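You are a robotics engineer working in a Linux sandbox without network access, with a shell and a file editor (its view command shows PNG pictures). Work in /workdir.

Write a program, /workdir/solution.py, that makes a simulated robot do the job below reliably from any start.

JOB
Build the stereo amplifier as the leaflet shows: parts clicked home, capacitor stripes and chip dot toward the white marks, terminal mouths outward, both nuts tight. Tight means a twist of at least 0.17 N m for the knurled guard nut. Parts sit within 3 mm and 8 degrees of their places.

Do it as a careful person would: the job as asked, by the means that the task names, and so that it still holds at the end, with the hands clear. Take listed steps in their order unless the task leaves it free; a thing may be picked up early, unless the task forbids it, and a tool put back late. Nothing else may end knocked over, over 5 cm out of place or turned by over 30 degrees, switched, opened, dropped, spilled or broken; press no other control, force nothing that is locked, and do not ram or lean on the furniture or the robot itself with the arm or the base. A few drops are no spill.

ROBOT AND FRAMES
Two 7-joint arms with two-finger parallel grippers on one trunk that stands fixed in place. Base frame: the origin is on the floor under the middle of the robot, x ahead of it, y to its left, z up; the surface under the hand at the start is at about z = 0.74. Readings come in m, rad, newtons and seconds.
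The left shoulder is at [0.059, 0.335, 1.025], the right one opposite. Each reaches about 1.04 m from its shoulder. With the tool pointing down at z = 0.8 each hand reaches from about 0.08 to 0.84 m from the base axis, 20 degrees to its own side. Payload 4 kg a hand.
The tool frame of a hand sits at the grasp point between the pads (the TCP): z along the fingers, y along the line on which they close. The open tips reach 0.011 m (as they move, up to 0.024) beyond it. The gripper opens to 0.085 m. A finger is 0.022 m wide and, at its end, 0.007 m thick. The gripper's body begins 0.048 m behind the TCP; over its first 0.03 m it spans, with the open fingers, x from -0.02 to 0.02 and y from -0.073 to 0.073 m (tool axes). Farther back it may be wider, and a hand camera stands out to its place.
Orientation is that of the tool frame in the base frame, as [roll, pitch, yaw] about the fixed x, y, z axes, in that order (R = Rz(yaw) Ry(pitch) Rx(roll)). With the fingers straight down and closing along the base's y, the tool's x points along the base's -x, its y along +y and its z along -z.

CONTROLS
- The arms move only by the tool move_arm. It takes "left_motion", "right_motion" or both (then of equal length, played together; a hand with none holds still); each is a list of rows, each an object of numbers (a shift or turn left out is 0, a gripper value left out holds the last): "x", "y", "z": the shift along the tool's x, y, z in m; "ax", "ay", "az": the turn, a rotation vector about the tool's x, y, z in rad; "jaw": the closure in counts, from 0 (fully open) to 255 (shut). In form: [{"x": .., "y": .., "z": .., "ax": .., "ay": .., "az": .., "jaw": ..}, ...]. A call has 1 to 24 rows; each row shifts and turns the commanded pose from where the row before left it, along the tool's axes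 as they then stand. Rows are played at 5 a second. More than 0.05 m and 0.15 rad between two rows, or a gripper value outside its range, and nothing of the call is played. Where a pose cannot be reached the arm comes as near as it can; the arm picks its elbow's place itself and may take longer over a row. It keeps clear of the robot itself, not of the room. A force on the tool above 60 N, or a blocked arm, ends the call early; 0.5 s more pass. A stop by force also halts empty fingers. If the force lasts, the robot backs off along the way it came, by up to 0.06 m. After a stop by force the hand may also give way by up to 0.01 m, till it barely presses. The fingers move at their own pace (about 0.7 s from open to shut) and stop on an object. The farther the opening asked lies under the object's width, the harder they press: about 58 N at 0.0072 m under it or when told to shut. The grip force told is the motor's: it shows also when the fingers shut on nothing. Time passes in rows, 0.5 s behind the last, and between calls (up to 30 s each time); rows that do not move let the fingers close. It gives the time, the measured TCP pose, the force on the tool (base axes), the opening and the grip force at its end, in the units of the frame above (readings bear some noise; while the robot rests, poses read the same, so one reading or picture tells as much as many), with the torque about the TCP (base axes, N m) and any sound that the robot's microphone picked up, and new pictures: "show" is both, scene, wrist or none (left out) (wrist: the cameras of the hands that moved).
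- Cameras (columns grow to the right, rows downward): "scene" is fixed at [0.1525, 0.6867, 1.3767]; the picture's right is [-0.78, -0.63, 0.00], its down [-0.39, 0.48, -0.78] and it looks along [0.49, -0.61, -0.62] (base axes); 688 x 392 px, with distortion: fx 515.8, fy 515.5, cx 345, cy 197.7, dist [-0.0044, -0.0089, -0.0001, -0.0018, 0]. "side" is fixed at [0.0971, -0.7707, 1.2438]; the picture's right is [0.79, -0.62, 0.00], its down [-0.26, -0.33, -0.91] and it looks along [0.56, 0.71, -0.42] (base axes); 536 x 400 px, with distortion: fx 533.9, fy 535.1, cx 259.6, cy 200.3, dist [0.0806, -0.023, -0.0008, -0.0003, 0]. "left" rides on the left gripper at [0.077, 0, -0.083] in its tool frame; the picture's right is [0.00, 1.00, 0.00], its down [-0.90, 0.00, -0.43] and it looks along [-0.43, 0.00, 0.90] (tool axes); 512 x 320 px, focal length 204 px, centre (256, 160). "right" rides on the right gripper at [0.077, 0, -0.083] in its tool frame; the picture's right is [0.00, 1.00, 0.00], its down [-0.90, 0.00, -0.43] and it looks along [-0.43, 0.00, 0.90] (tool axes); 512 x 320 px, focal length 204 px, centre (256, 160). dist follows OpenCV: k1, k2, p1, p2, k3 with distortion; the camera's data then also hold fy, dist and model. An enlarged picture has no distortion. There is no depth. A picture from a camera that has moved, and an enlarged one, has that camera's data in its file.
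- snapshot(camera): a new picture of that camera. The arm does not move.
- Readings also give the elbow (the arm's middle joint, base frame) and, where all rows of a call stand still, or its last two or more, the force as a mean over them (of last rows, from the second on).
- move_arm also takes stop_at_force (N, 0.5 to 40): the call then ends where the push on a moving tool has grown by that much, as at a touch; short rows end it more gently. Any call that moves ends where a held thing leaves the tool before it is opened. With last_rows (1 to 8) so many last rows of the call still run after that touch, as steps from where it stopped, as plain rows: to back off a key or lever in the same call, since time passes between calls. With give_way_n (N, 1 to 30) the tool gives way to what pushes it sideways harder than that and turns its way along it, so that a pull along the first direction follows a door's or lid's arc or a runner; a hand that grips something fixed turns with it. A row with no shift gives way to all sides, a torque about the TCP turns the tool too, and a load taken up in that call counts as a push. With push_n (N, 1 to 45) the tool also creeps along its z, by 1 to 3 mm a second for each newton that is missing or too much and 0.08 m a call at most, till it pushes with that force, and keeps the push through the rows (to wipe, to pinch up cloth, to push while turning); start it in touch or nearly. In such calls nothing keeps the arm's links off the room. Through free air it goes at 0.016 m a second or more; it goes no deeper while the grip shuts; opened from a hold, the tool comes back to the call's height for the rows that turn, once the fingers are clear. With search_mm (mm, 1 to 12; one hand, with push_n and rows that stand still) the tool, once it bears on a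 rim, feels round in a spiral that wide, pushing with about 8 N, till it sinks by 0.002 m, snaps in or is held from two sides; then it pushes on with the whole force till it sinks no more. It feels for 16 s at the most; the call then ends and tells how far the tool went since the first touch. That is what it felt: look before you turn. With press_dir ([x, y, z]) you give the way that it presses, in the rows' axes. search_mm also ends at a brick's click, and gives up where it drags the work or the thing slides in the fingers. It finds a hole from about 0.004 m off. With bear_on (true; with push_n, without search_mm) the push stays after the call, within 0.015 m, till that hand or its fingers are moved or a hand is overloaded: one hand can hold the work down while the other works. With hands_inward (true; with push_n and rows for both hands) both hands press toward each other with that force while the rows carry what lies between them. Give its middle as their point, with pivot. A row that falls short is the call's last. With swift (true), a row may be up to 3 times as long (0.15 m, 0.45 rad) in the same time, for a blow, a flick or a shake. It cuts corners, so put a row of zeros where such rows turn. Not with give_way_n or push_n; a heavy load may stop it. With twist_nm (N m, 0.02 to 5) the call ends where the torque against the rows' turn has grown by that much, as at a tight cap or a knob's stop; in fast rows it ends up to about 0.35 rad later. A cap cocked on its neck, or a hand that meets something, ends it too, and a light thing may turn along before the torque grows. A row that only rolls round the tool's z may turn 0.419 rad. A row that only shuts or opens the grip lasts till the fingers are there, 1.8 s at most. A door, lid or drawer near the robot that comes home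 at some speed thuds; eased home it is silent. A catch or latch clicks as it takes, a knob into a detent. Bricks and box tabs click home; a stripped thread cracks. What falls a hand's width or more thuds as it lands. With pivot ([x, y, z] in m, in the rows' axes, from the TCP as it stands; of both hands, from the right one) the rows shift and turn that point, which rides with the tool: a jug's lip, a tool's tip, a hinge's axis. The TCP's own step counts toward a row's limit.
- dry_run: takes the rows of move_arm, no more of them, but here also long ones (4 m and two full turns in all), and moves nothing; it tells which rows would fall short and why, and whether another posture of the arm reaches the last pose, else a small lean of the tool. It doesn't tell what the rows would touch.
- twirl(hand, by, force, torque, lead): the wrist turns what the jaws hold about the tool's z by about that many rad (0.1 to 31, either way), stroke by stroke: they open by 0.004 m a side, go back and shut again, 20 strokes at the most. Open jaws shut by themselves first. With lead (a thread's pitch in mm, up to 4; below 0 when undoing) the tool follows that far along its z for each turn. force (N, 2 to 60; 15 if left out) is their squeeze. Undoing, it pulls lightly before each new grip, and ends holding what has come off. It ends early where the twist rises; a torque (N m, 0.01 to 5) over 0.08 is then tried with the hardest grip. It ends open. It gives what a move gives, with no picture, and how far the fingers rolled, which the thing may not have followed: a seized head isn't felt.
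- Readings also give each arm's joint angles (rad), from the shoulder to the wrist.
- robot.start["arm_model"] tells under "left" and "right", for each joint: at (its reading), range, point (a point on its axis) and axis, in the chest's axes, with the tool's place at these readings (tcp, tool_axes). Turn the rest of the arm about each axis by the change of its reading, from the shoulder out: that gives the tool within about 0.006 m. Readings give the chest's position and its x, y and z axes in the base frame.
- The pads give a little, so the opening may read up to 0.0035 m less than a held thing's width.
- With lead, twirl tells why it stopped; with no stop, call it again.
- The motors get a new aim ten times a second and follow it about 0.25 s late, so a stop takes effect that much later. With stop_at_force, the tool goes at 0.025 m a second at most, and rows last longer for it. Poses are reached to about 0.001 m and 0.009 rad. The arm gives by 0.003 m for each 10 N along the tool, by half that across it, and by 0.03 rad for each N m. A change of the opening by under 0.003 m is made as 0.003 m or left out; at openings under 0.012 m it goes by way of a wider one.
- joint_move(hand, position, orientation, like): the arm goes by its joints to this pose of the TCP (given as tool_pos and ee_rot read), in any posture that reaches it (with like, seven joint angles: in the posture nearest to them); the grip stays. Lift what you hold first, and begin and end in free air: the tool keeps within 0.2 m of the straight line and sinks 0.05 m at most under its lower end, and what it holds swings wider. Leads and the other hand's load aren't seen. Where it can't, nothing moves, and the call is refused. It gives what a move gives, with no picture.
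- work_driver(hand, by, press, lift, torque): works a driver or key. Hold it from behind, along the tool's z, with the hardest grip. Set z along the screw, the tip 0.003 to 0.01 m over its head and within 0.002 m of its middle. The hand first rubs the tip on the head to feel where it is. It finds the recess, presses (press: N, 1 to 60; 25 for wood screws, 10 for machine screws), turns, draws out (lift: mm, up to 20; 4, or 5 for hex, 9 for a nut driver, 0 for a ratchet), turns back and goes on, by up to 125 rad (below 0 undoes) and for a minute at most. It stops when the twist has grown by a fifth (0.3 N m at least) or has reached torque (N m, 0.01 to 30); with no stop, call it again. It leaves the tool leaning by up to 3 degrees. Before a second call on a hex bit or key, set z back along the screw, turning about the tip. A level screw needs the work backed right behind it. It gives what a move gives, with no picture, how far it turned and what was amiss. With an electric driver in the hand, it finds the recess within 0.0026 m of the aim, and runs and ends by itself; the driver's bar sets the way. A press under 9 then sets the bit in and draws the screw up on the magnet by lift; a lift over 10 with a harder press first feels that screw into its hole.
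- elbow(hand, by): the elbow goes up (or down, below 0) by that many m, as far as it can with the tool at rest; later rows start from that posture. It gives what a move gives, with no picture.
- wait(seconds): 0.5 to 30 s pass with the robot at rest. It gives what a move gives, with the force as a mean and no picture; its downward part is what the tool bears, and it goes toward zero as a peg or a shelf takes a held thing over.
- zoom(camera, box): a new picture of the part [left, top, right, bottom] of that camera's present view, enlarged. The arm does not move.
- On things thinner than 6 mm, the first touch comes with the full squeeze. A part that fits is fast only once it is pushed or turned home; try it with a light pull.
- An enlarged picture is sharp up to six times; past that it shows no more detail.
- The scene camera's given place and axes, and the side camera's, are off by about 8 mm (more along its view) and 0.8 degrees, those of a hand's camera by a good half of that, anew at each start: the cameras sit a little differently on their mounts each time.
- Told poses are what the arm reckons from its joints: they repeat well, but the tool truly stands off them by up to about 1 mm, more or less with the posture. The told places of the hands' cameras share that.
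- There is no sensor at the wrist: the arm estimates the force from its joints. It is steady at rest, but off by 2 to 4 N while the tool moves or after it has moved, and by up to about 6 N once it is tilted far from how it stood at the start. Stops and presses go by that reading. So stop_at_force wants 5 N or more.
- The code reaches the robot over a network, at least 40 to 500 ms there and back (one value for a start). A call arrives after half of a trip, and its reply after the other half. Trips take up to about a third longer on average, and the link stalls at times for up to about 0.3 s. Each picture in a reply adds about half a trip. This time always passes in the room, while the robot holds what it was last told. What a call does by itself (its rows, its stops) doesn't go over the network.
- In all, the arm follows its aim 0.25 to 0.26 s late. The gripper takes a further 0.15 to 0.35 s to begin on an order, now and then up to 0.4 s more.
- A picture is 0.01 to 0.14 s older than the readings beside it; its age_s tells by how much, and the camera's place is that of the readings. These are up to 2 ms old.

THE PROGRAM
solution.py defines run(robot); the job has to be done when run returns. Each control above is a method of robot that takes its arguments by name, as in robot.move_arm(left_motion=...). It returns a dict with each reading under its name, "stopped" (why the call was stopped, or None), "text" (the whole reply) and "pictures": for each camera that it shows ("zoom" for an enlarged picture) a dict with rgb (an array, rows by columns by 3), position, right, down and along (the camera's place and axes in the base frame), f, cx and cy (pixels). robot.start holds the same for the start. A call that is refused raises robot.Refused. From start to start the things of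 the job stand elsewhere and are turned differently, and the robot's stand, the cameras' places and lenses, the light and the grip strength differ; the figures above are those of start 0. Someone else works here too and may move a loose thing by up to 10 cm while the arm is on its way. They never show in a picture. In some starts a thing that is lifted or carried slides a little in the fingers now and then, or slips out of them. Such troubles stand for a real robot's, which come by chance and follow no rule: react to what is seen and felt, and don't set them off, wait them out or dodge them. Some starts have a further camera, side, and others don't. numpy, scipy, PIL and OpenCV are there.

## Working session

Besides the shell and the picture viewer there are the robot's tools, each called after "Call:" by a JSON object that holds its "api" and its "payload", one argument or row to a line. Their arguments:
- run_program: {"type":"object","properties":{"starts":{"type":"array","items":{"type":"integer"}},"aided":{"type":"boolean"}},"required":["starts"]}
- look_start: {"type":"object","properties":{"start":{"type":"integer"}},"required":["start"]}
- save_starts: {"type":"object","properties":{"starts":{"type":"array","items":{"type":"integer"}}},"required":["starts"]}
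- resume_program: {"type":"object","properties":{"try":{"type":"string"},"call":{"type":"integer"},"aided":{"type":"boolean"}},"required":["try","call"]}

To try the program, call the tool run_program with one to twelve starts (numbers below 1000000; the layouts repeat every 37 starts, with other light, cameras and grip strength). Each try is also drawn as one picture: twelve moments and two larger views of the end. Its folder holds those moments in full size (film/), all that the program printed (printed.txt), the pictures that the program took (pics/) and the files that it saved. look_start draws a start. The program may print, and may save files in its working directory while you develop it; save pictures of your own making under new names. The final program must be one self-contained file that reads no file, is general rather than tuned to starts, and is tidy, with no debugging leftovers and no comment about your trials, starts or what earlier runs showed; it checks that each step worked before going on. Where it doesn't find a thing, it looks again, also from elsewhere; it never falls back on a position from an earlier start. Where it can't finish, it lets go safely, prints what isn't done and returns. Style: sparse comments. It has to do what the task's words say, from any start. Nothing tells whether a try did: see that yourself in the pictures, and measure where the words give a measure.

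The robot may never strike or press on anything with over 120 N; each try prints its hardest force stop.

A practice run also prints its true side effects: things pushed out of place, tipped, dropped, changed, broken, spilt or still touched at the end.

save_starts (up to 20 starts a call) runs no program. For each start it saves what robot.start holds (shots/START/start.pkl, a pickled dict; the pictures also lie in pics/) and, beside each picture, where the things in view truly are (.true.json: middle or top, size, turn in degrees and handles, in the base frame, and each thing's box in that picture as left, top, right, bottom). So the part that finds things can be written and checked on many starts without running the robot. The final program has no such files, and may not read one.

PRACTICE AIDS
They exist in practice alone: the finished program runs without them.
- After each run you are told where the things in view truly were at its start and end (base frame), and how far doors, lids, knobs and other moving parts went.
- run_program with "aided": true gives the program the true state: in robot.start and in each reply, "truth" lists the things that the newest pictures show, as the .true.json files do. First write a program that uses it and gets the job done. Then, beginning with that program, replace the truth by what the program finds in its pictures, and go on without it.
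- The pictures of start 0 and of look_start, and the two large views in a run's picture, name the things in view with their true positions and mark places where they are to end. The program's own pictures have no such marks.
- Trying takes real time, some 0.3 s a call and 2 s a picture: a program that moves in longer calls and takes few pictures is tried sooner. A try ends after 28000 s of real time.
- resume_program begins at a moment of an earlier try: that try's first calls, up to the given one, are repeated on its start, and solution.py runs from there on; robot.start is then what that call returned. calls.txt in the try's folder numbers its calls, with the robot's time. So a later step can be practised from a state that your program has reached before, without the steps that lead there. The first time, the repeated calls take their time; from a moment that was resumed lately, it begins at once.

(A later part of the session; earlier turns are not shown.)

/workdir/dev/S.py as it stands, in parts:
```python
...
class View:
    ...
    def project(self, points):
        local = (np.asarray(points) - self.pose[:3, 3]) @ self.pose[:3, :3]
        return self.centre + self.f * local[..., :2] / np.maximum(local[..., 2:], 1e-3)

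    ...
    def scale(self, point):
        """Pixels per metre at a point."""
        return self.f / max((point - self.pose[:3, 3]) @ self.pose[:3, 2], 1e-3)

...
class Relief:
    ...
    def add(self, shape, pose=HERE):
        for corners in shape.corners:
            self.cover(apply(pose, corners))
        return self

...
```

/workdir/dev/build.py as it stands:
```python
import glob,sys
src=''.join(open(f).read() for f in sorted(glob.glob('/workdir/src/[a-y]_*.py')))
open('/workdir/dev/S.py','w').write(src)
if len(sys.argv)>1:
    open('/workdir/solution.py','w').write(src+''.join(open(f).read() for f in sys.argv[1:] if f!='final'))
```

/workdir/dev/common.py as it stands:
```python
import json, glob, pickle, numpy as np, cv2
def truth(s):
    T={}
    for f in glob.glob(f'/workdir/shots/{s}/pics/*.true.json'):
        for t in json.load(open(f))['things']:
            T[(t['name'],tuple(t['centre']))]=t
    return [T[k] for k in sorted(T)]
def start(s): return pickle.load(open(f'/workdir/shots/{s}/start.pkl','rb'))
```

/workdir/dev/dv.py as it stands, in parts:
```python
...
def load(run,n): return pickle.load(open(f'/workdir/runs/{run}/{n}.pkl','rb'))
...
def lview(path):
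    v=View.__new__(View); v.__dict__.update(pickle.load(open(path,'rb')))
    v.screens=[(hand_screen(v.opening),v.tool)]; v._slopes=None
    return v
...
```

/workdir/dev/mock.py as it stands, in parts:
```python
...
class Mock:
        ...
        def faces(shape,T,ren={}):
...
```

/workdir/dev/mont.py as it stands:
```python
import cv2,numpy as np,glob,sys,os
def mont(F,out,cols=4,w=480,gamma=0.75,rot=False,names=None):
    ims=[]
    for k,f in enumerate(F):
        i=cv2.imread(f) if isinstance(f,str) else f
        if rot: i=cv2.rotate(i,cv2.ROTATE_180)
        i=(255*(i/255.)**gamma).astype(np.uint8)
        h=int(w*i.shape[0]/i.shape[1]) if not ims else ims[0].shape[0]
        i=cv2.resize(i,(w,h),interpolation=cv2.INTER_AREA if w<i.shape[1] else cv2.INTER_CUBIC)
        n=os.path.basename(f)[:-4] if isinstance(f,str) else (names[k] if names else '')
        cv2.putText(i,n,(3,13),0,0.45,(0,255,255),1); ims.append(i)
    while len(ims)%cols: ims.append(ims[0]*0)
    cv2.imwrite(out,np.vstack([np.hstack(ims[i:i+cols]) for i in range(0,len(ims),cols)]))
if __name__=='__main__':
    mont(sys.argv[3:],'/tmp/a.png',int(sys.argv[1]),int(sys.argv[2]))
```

```bash
cd /workdir/dev; python3 build.py; cat > ds.py <<'EOF'
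from dv import *
from common import truth
from mont import mont
import os
RUNS={int(p.split('start')[1]):p for p in glob.glob('/workdir/runs/011_start*')}
def btruth(s):
    T=truth(s%37); c=[t for t in T if 'chassis' in t['name']][0]['centre']; o=np.array([c[0],c[1]-.046,.768])
    out=[]
    for t in T:
        p=np.array(t['centre'])-o
        if any(q['name']==t['name'] and np.linalg.norm(q['p']-p)<.004 for q in out): continue
        out.append({**t,'p':p})
    return out
def items():
    for s,p in sorted(RUNS.items()):
        T=btruth(s)
        for k,(spot,names) in enumerate(pickle.load(open(p+'/things.pkl','rb'))):
            t=min(T,key=lambda t:np.linalg.norm((t['p']-spot)[:2]))
            if np.linalg.norm((t['p']-spot)[:2])>.022: t=None
            yield s,k,spot,[f'{p}/{n}.pkl' for n in names],t
def crop(v,spot,r=0.034,n=160):
    c=v.project(spot); h=int(r*v.scale(spot))
    return cv2.resize(cv2.getRectSubPix(v.rgb[...,::-1].copy(),(2*h,2*h),tuple(map(float,c))),(n,n),interpolation=cv2.INTER_AREA)
if __name__=='__main__':
    import collections
    print(collections.Counter(t and t['name'] for *_,t in items()))
    print(btruth(2)[:3])
EOF
python3 ds.py
```

```text
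Counter({None: 119, 'smoothing capacitor': 26, 'terminal block': 25, 'output choke': 24, 'spacer sleeve': 22, 'heat sink': 13, 'amplifier chip': 13, 'relay': 12, 'blade fuse': 12, 'knurled guard nut': 12, 'small tone knob': 12})
[{'name': 'amplifier chassis', 'centre': [0.571, -0.05, 0.787], 'size': [0.318, 0.16, 0.079], 'yaw': -90.0, 'tilt': 0, 'foot_top_z': [0.748, 0.827], 'box': [22, 104, 217, 191], 'p': array([0.   , 0.046, 0.019])}, {'name': 'amplifier chip', 'centre': [0.441, -0.161, 0.746], 'size': [0.02, 0.016, 0.012], 'yaw': -42.0, 'tilt': 0, 'foot_top_z': [0.74, 0.752], 'box': [35, 64, 55, 81], 'p': array([-0.13 , -0.065, -0.022])}, {'name': 'blade fuse', 'centre': [0.471, 0.164, 0.746], 'size': [0.019, 0.005, 0.019], 'yaw': -94.0, 'tilt': 116, 'foot_top_z': [0.74, 0.753], 'box': [235, 85, 247, 97], 'p': array([-0.1  ,  0.26 , -0.022])}]
```

```bash
cd /workdir/dev; cat > q.py <<'EOF'
from ds import *
import sys
def show(name,out,cols=9,n=170,r=0.026,pick=slice(None)):
    ims=[];names=[]
    for s,k,spot,F,t in [i for i in items() if (i[4] and i[4]['name'])==name][pick]:
        for j in range(3):
            ims.append(crop(lview(F[j]),spot,r,n) if j<len(F) else ims[0]*0); names.append(f"{s}.{k} t{t['tilt']} y{t['yaw']:.0f}" if j==0 and t else f'{s}.{k}' if j==0 else '')
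    mont(ims,out,cols,n,names=names)
if __name__=='__main__':
    show('blade fuse','/tmp/a.png',r=.02)
    show('amplifier chip','/tmp/b.png',r=.022)
    show('relay','/tmp/c.png',r=.022)
EOF
python3 q.py
```

```text
(no output)
```

View /tmp/a.png

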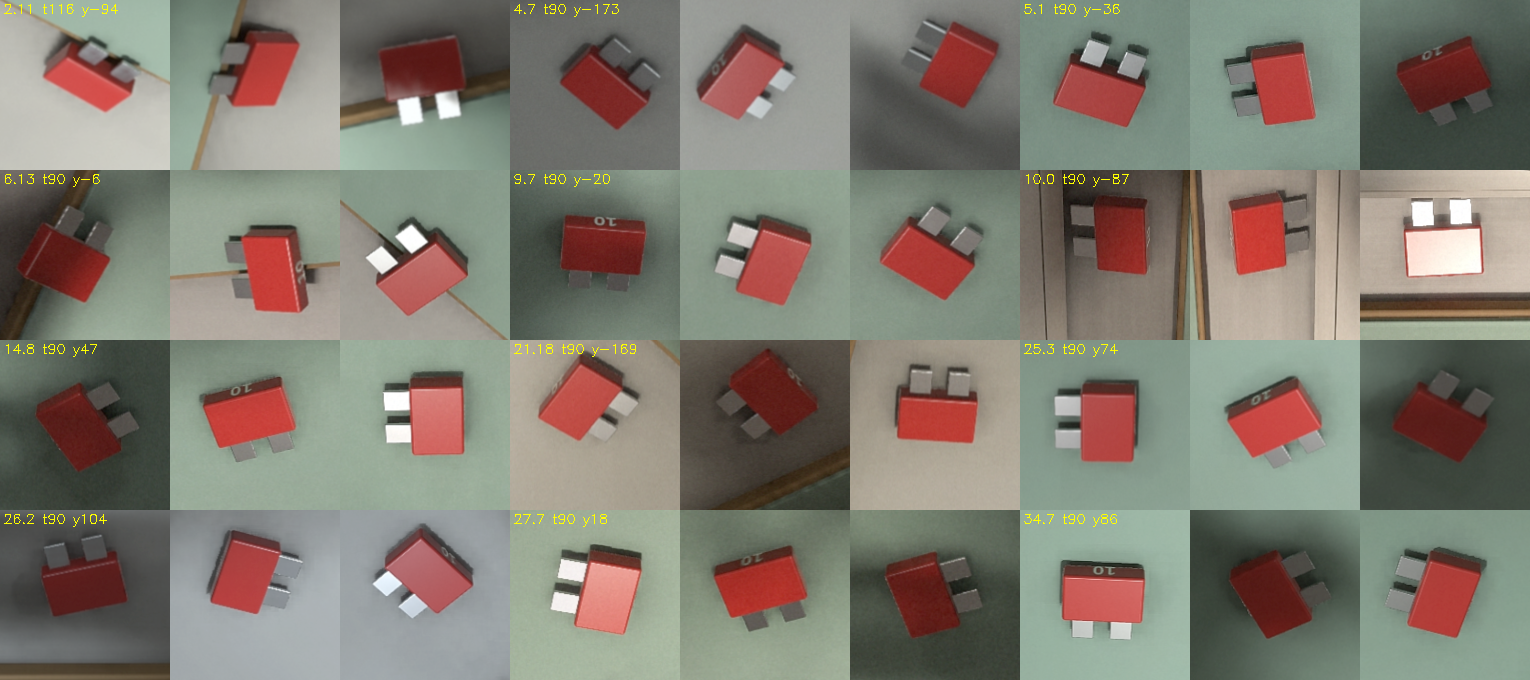

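View /tmp/b.png

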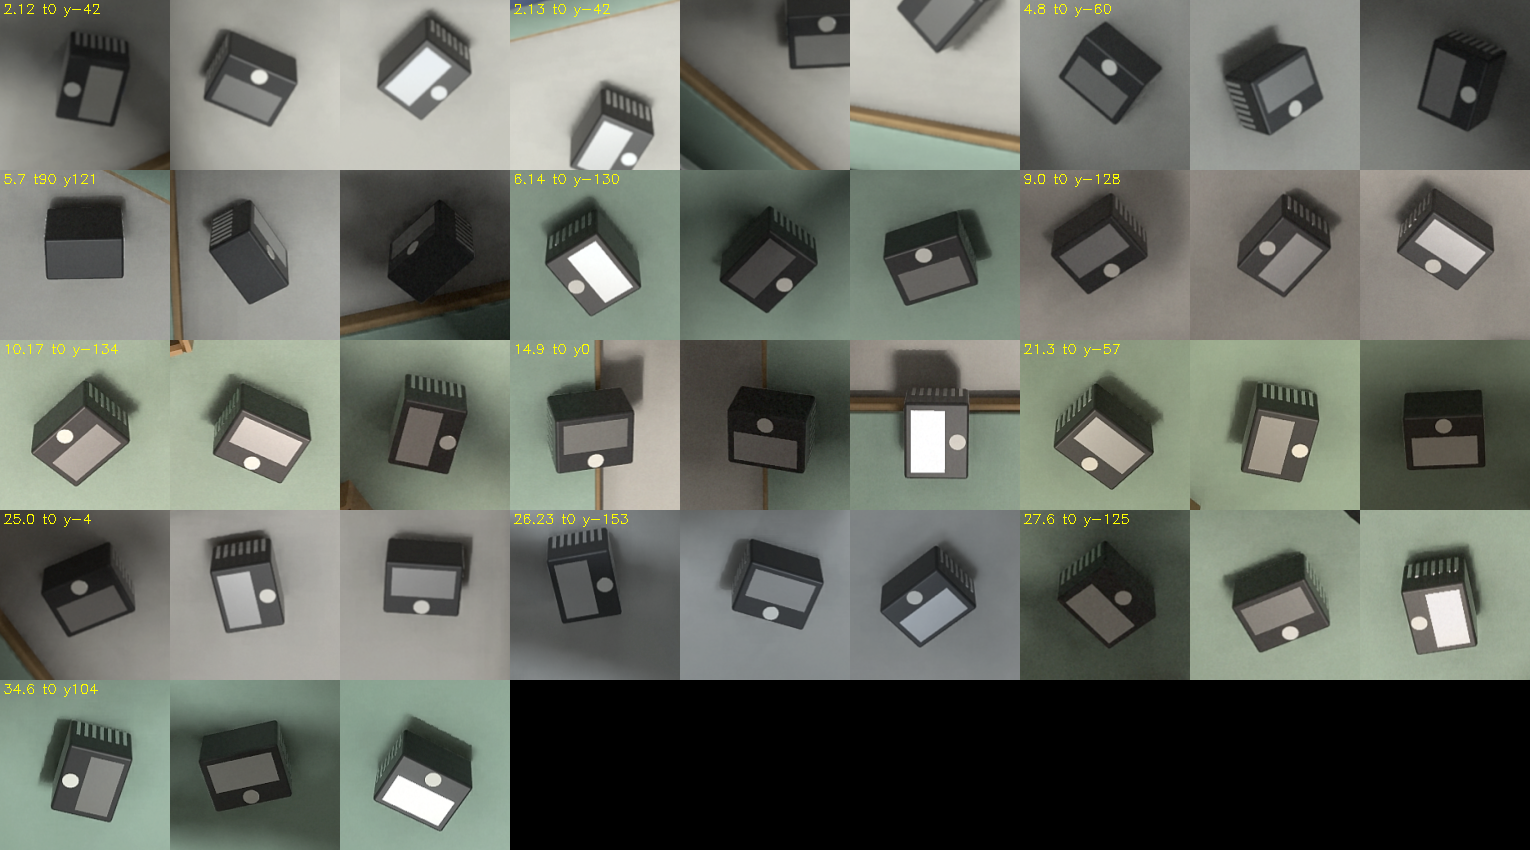

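View /tmp/c.png

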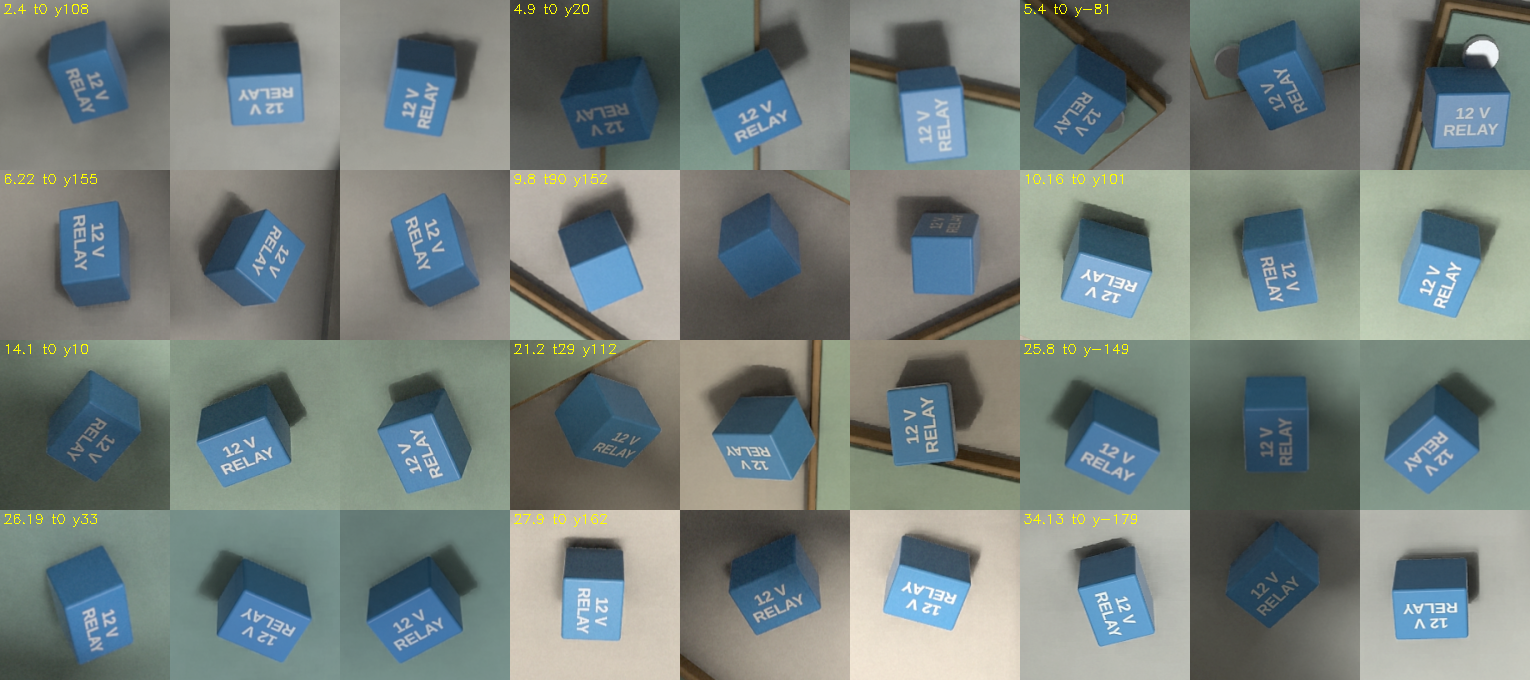

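```bash
cd /workdir/dev; cp q.py show.py; python3 -c "
from show import *
show('smoothing capacitor','/tmp/a.png',cols=9,n=170,r=.03,pick=slice(0,18))
show('terminal block','/tmp/b.png',cols=12,n=128,r=.022)
show('output choke','/tmp/c.png',cols=12,n=128,r=.02,pick=slice(0,8))
show('knurled guard nut','/tmp/d.png',cols=9,n=170,r=.02)
"
```

```text
(no output)
```

View /tmp/a.png

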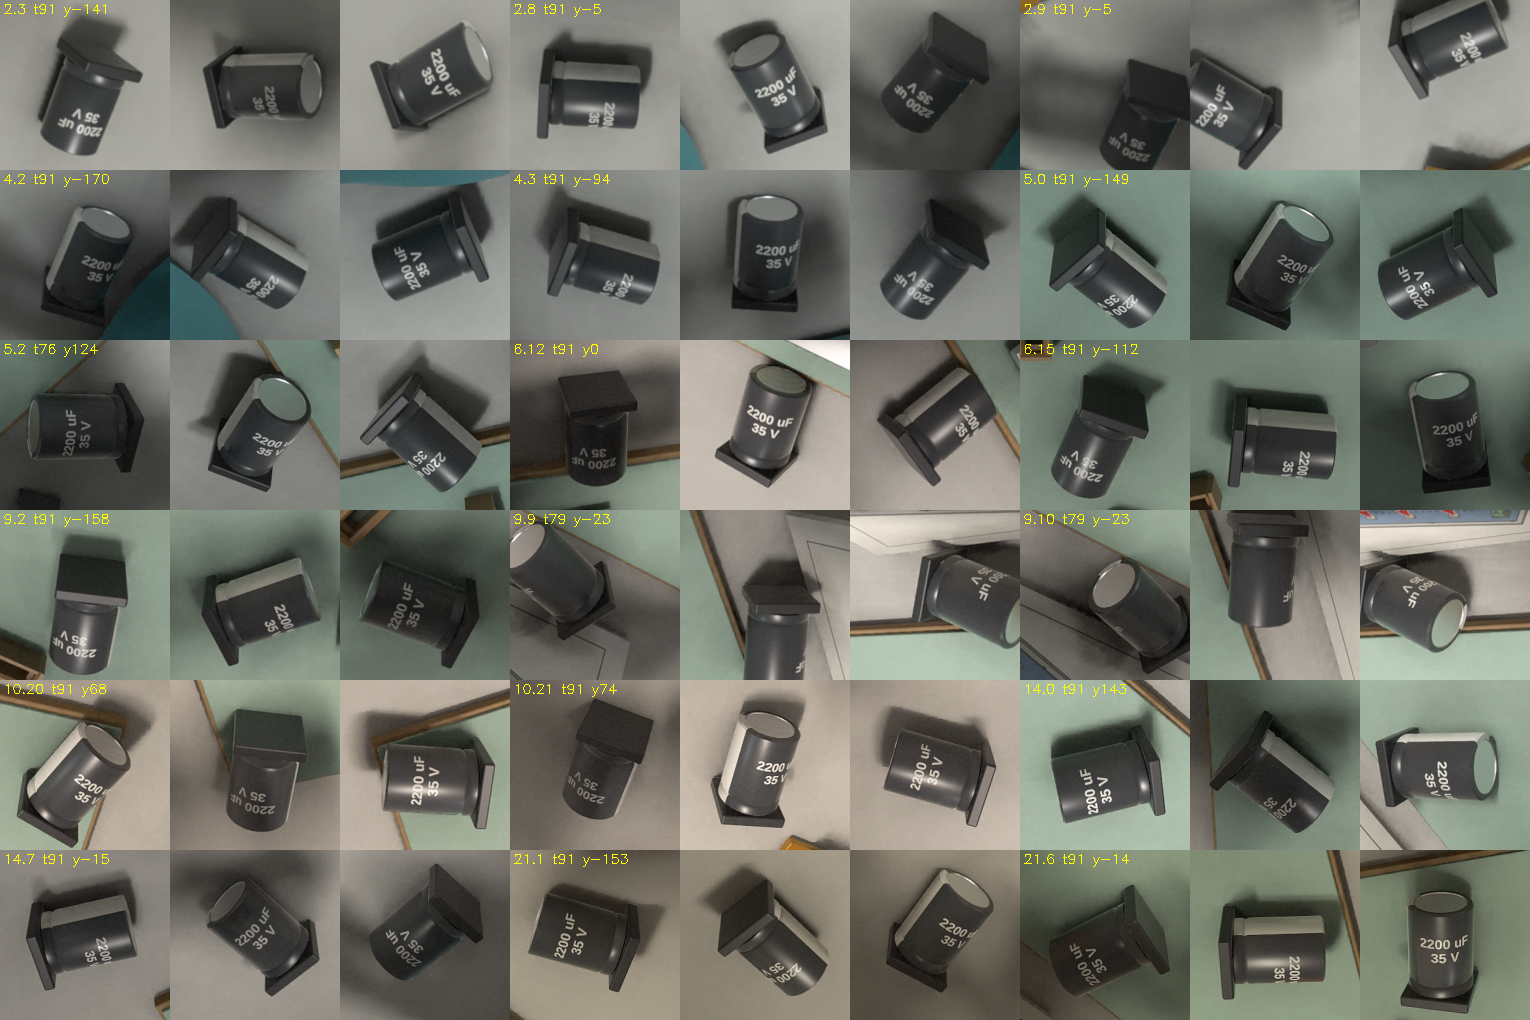

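View /tmp/b.png

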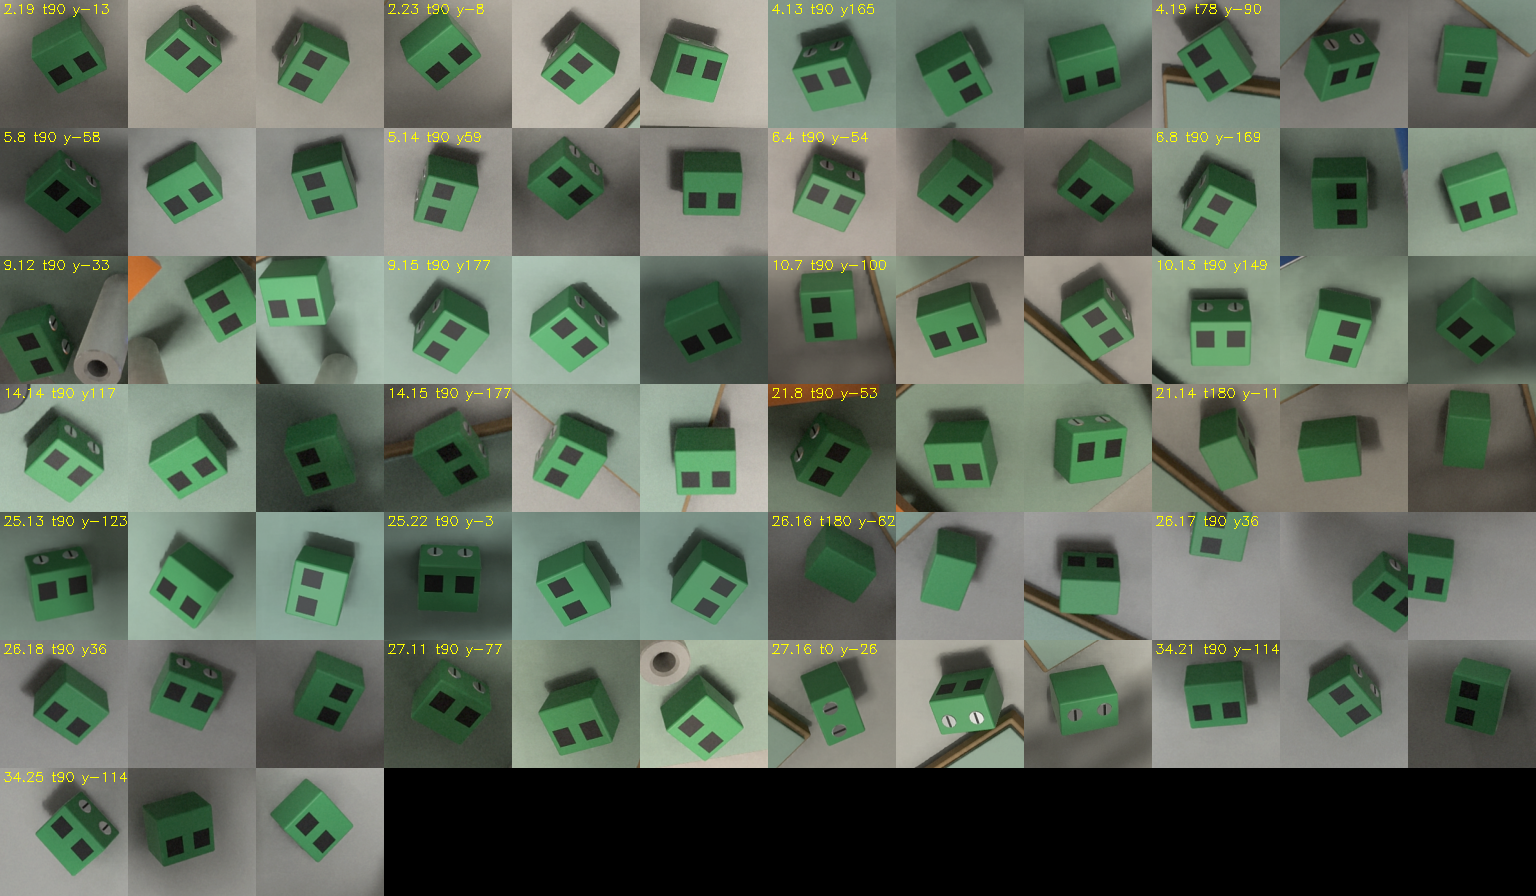

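View /tmp/c.png

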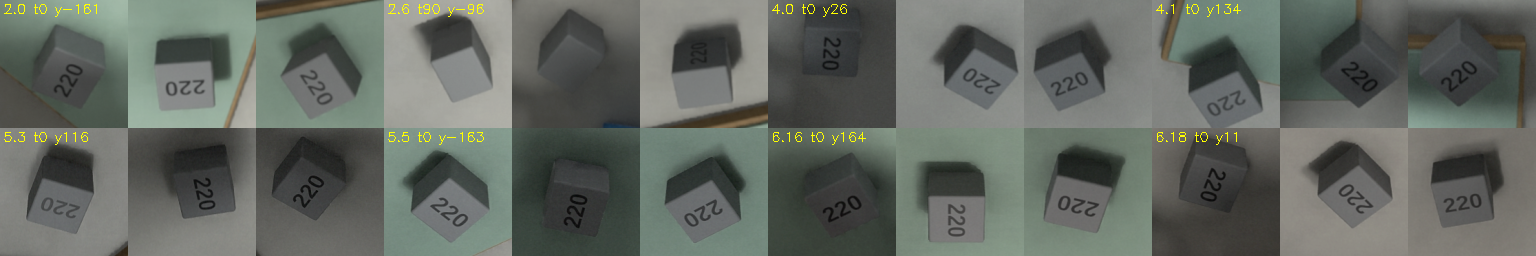

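View /tmp/d.png

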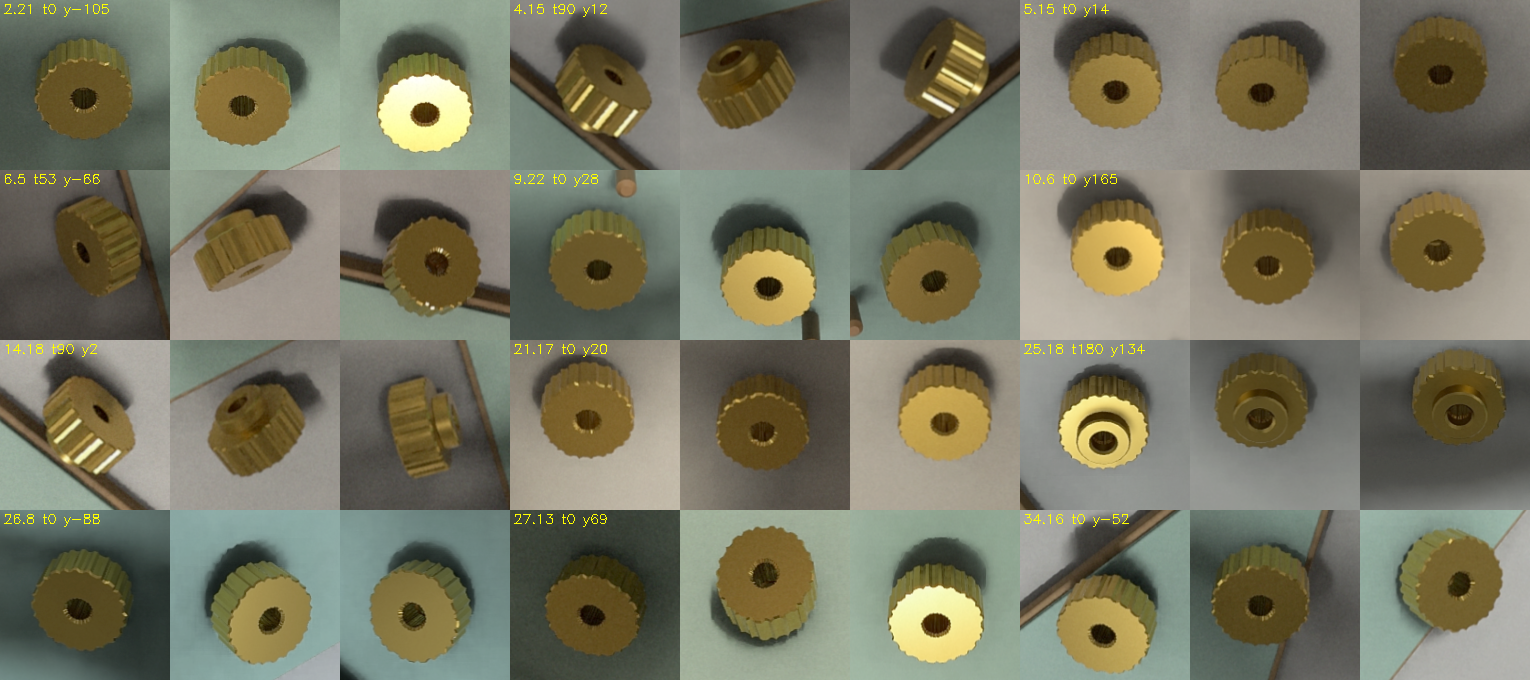

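```bash
cd /workdir/dev; python3 -c "
from show import *
show('heat sink','/tmp/a.png',cols=6,n=250,r=.036,pick=slice(0,8))
show('small tone knob','/tmp/b.png',cols=12,n=128,r=.02)
ims=[];names=[]
for s,k,spot,F,t in items():
    if t is None: ims.append(crop(lview(F[0]),spot,.03,100)); names.append(f'{s}.{k}')
mont(ims,'/tmp/c.png',15,100,names=names)
ims=[];names=[]
for s,k,spot,F,t in items():
    if t and 'sleeve' in t['name']: ims.append(crop(lview(F[1]),spot+[0,0,.015],.035,128)); names.append(f'{s}.{k} t{t[\"tilt\"]}')
mont(ims,'/tmp/d.png',12,128,names=names)
"
```

```text
(no output)
```

View /tmp/a.png

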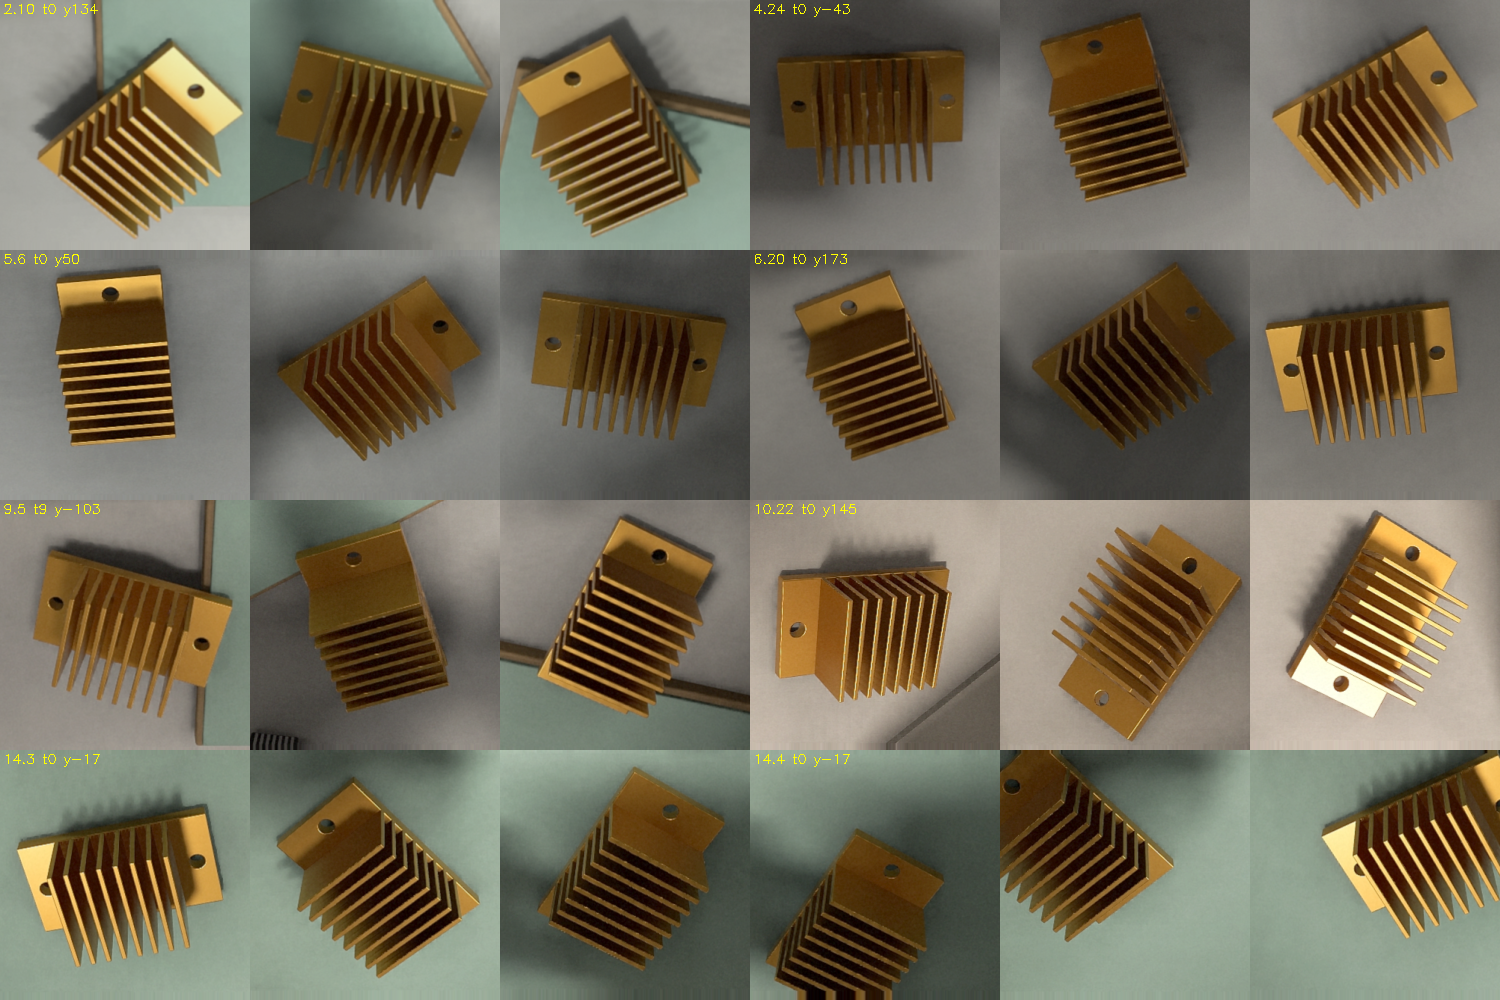

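View /tmp/b.png

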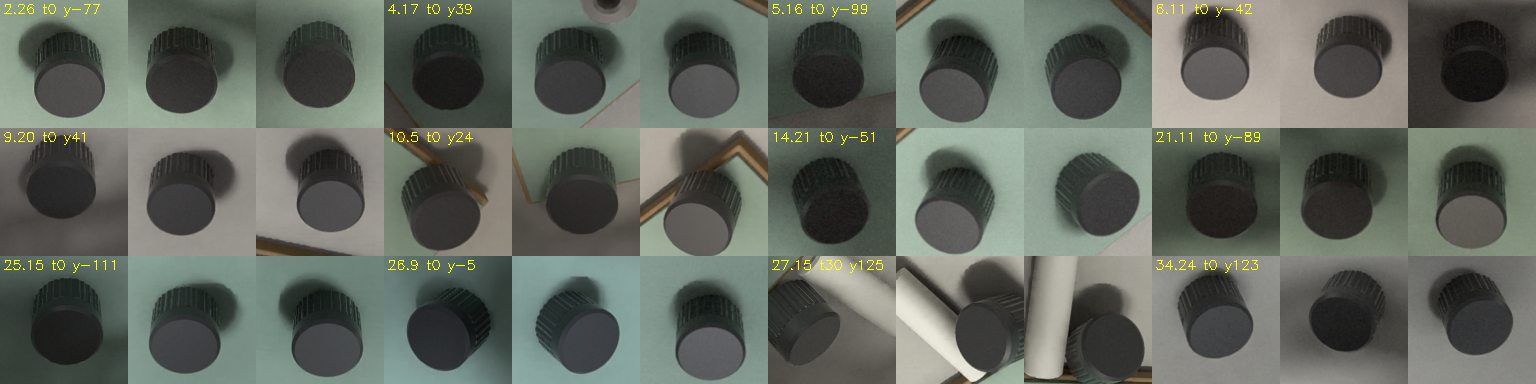

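View /tmp/c.png

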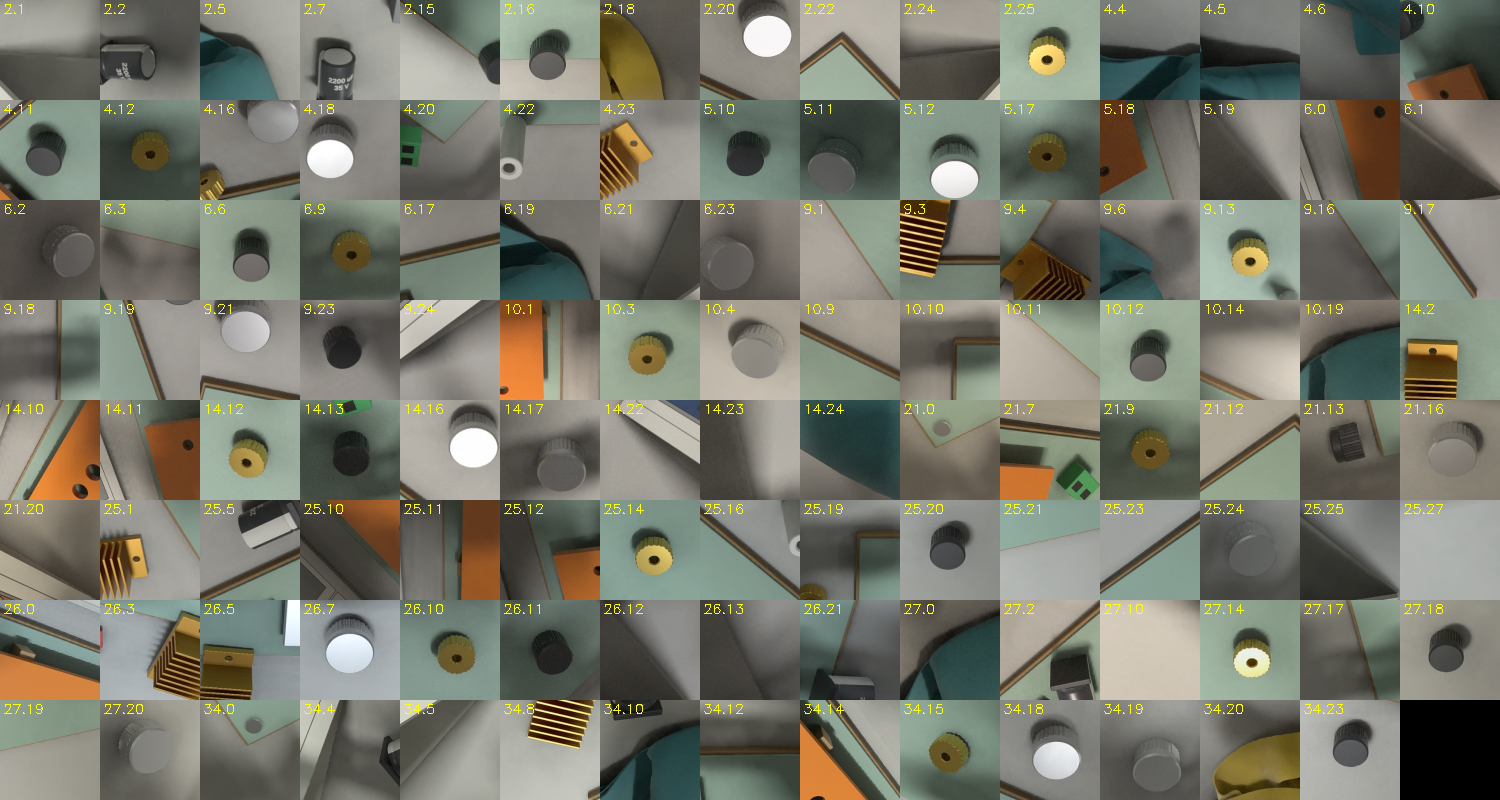

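View /tmp/d.png

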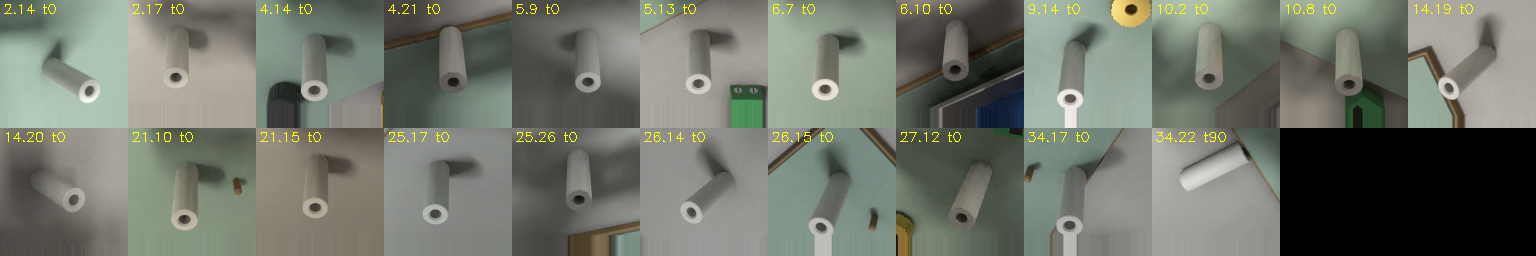

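```bash
cd /workdir/dev
python3 -c "
from ds import *
seen=set()
for s in (2,4,5):
  for t in btruth(s):
    if t['name'] not in seen: seen.add(t['name']); print(t['name'],t['size'],t['tilt'],t['p'][2].round(4))
from show import *
ims=[]
for s,k,spot,F,t in items():
    if (s,k) in ((21,13),(4,18),(26,7),(34,18),(10,17),(5,7),(10,21),(14,18)):
        for f in F: ims.append(crop(lview(f),spot,.024,250))
mont(ims,'/tmp/a.png',6,250,gamma=.6)
"
```

```text
amplifier chassis [0.318, 0.16, 0.079] 0 0.019
amplifier chip [0.02, 0.016, 0.012] 0 -0.022
blade fuse [0.019, 0.005, 0.019] 116 -0.022
guard plate [0.218, 0.046, 0.005] 0 -0.006
heat sink [0.054, 0.03, 0.022] 0 -0.009
knurled guard nut [0.022, 0.022, 0.013] 0 -0.014
output choke [0.017, 0.017, 0.014] 90 -0.02
relay [0.019, 0.016, 0.016] 0 -0.02
small tone knob [0.021, 0.021, 0.017] 0 -0.012
smoothing capacitor [0.023, 0.023, 0.034] 91 -0.017
spacer sleeve [0.013, 0.013, 0.042] 0 -0.007
terminal block [0.014, 0.02, 0.018] 90 -0.021
```

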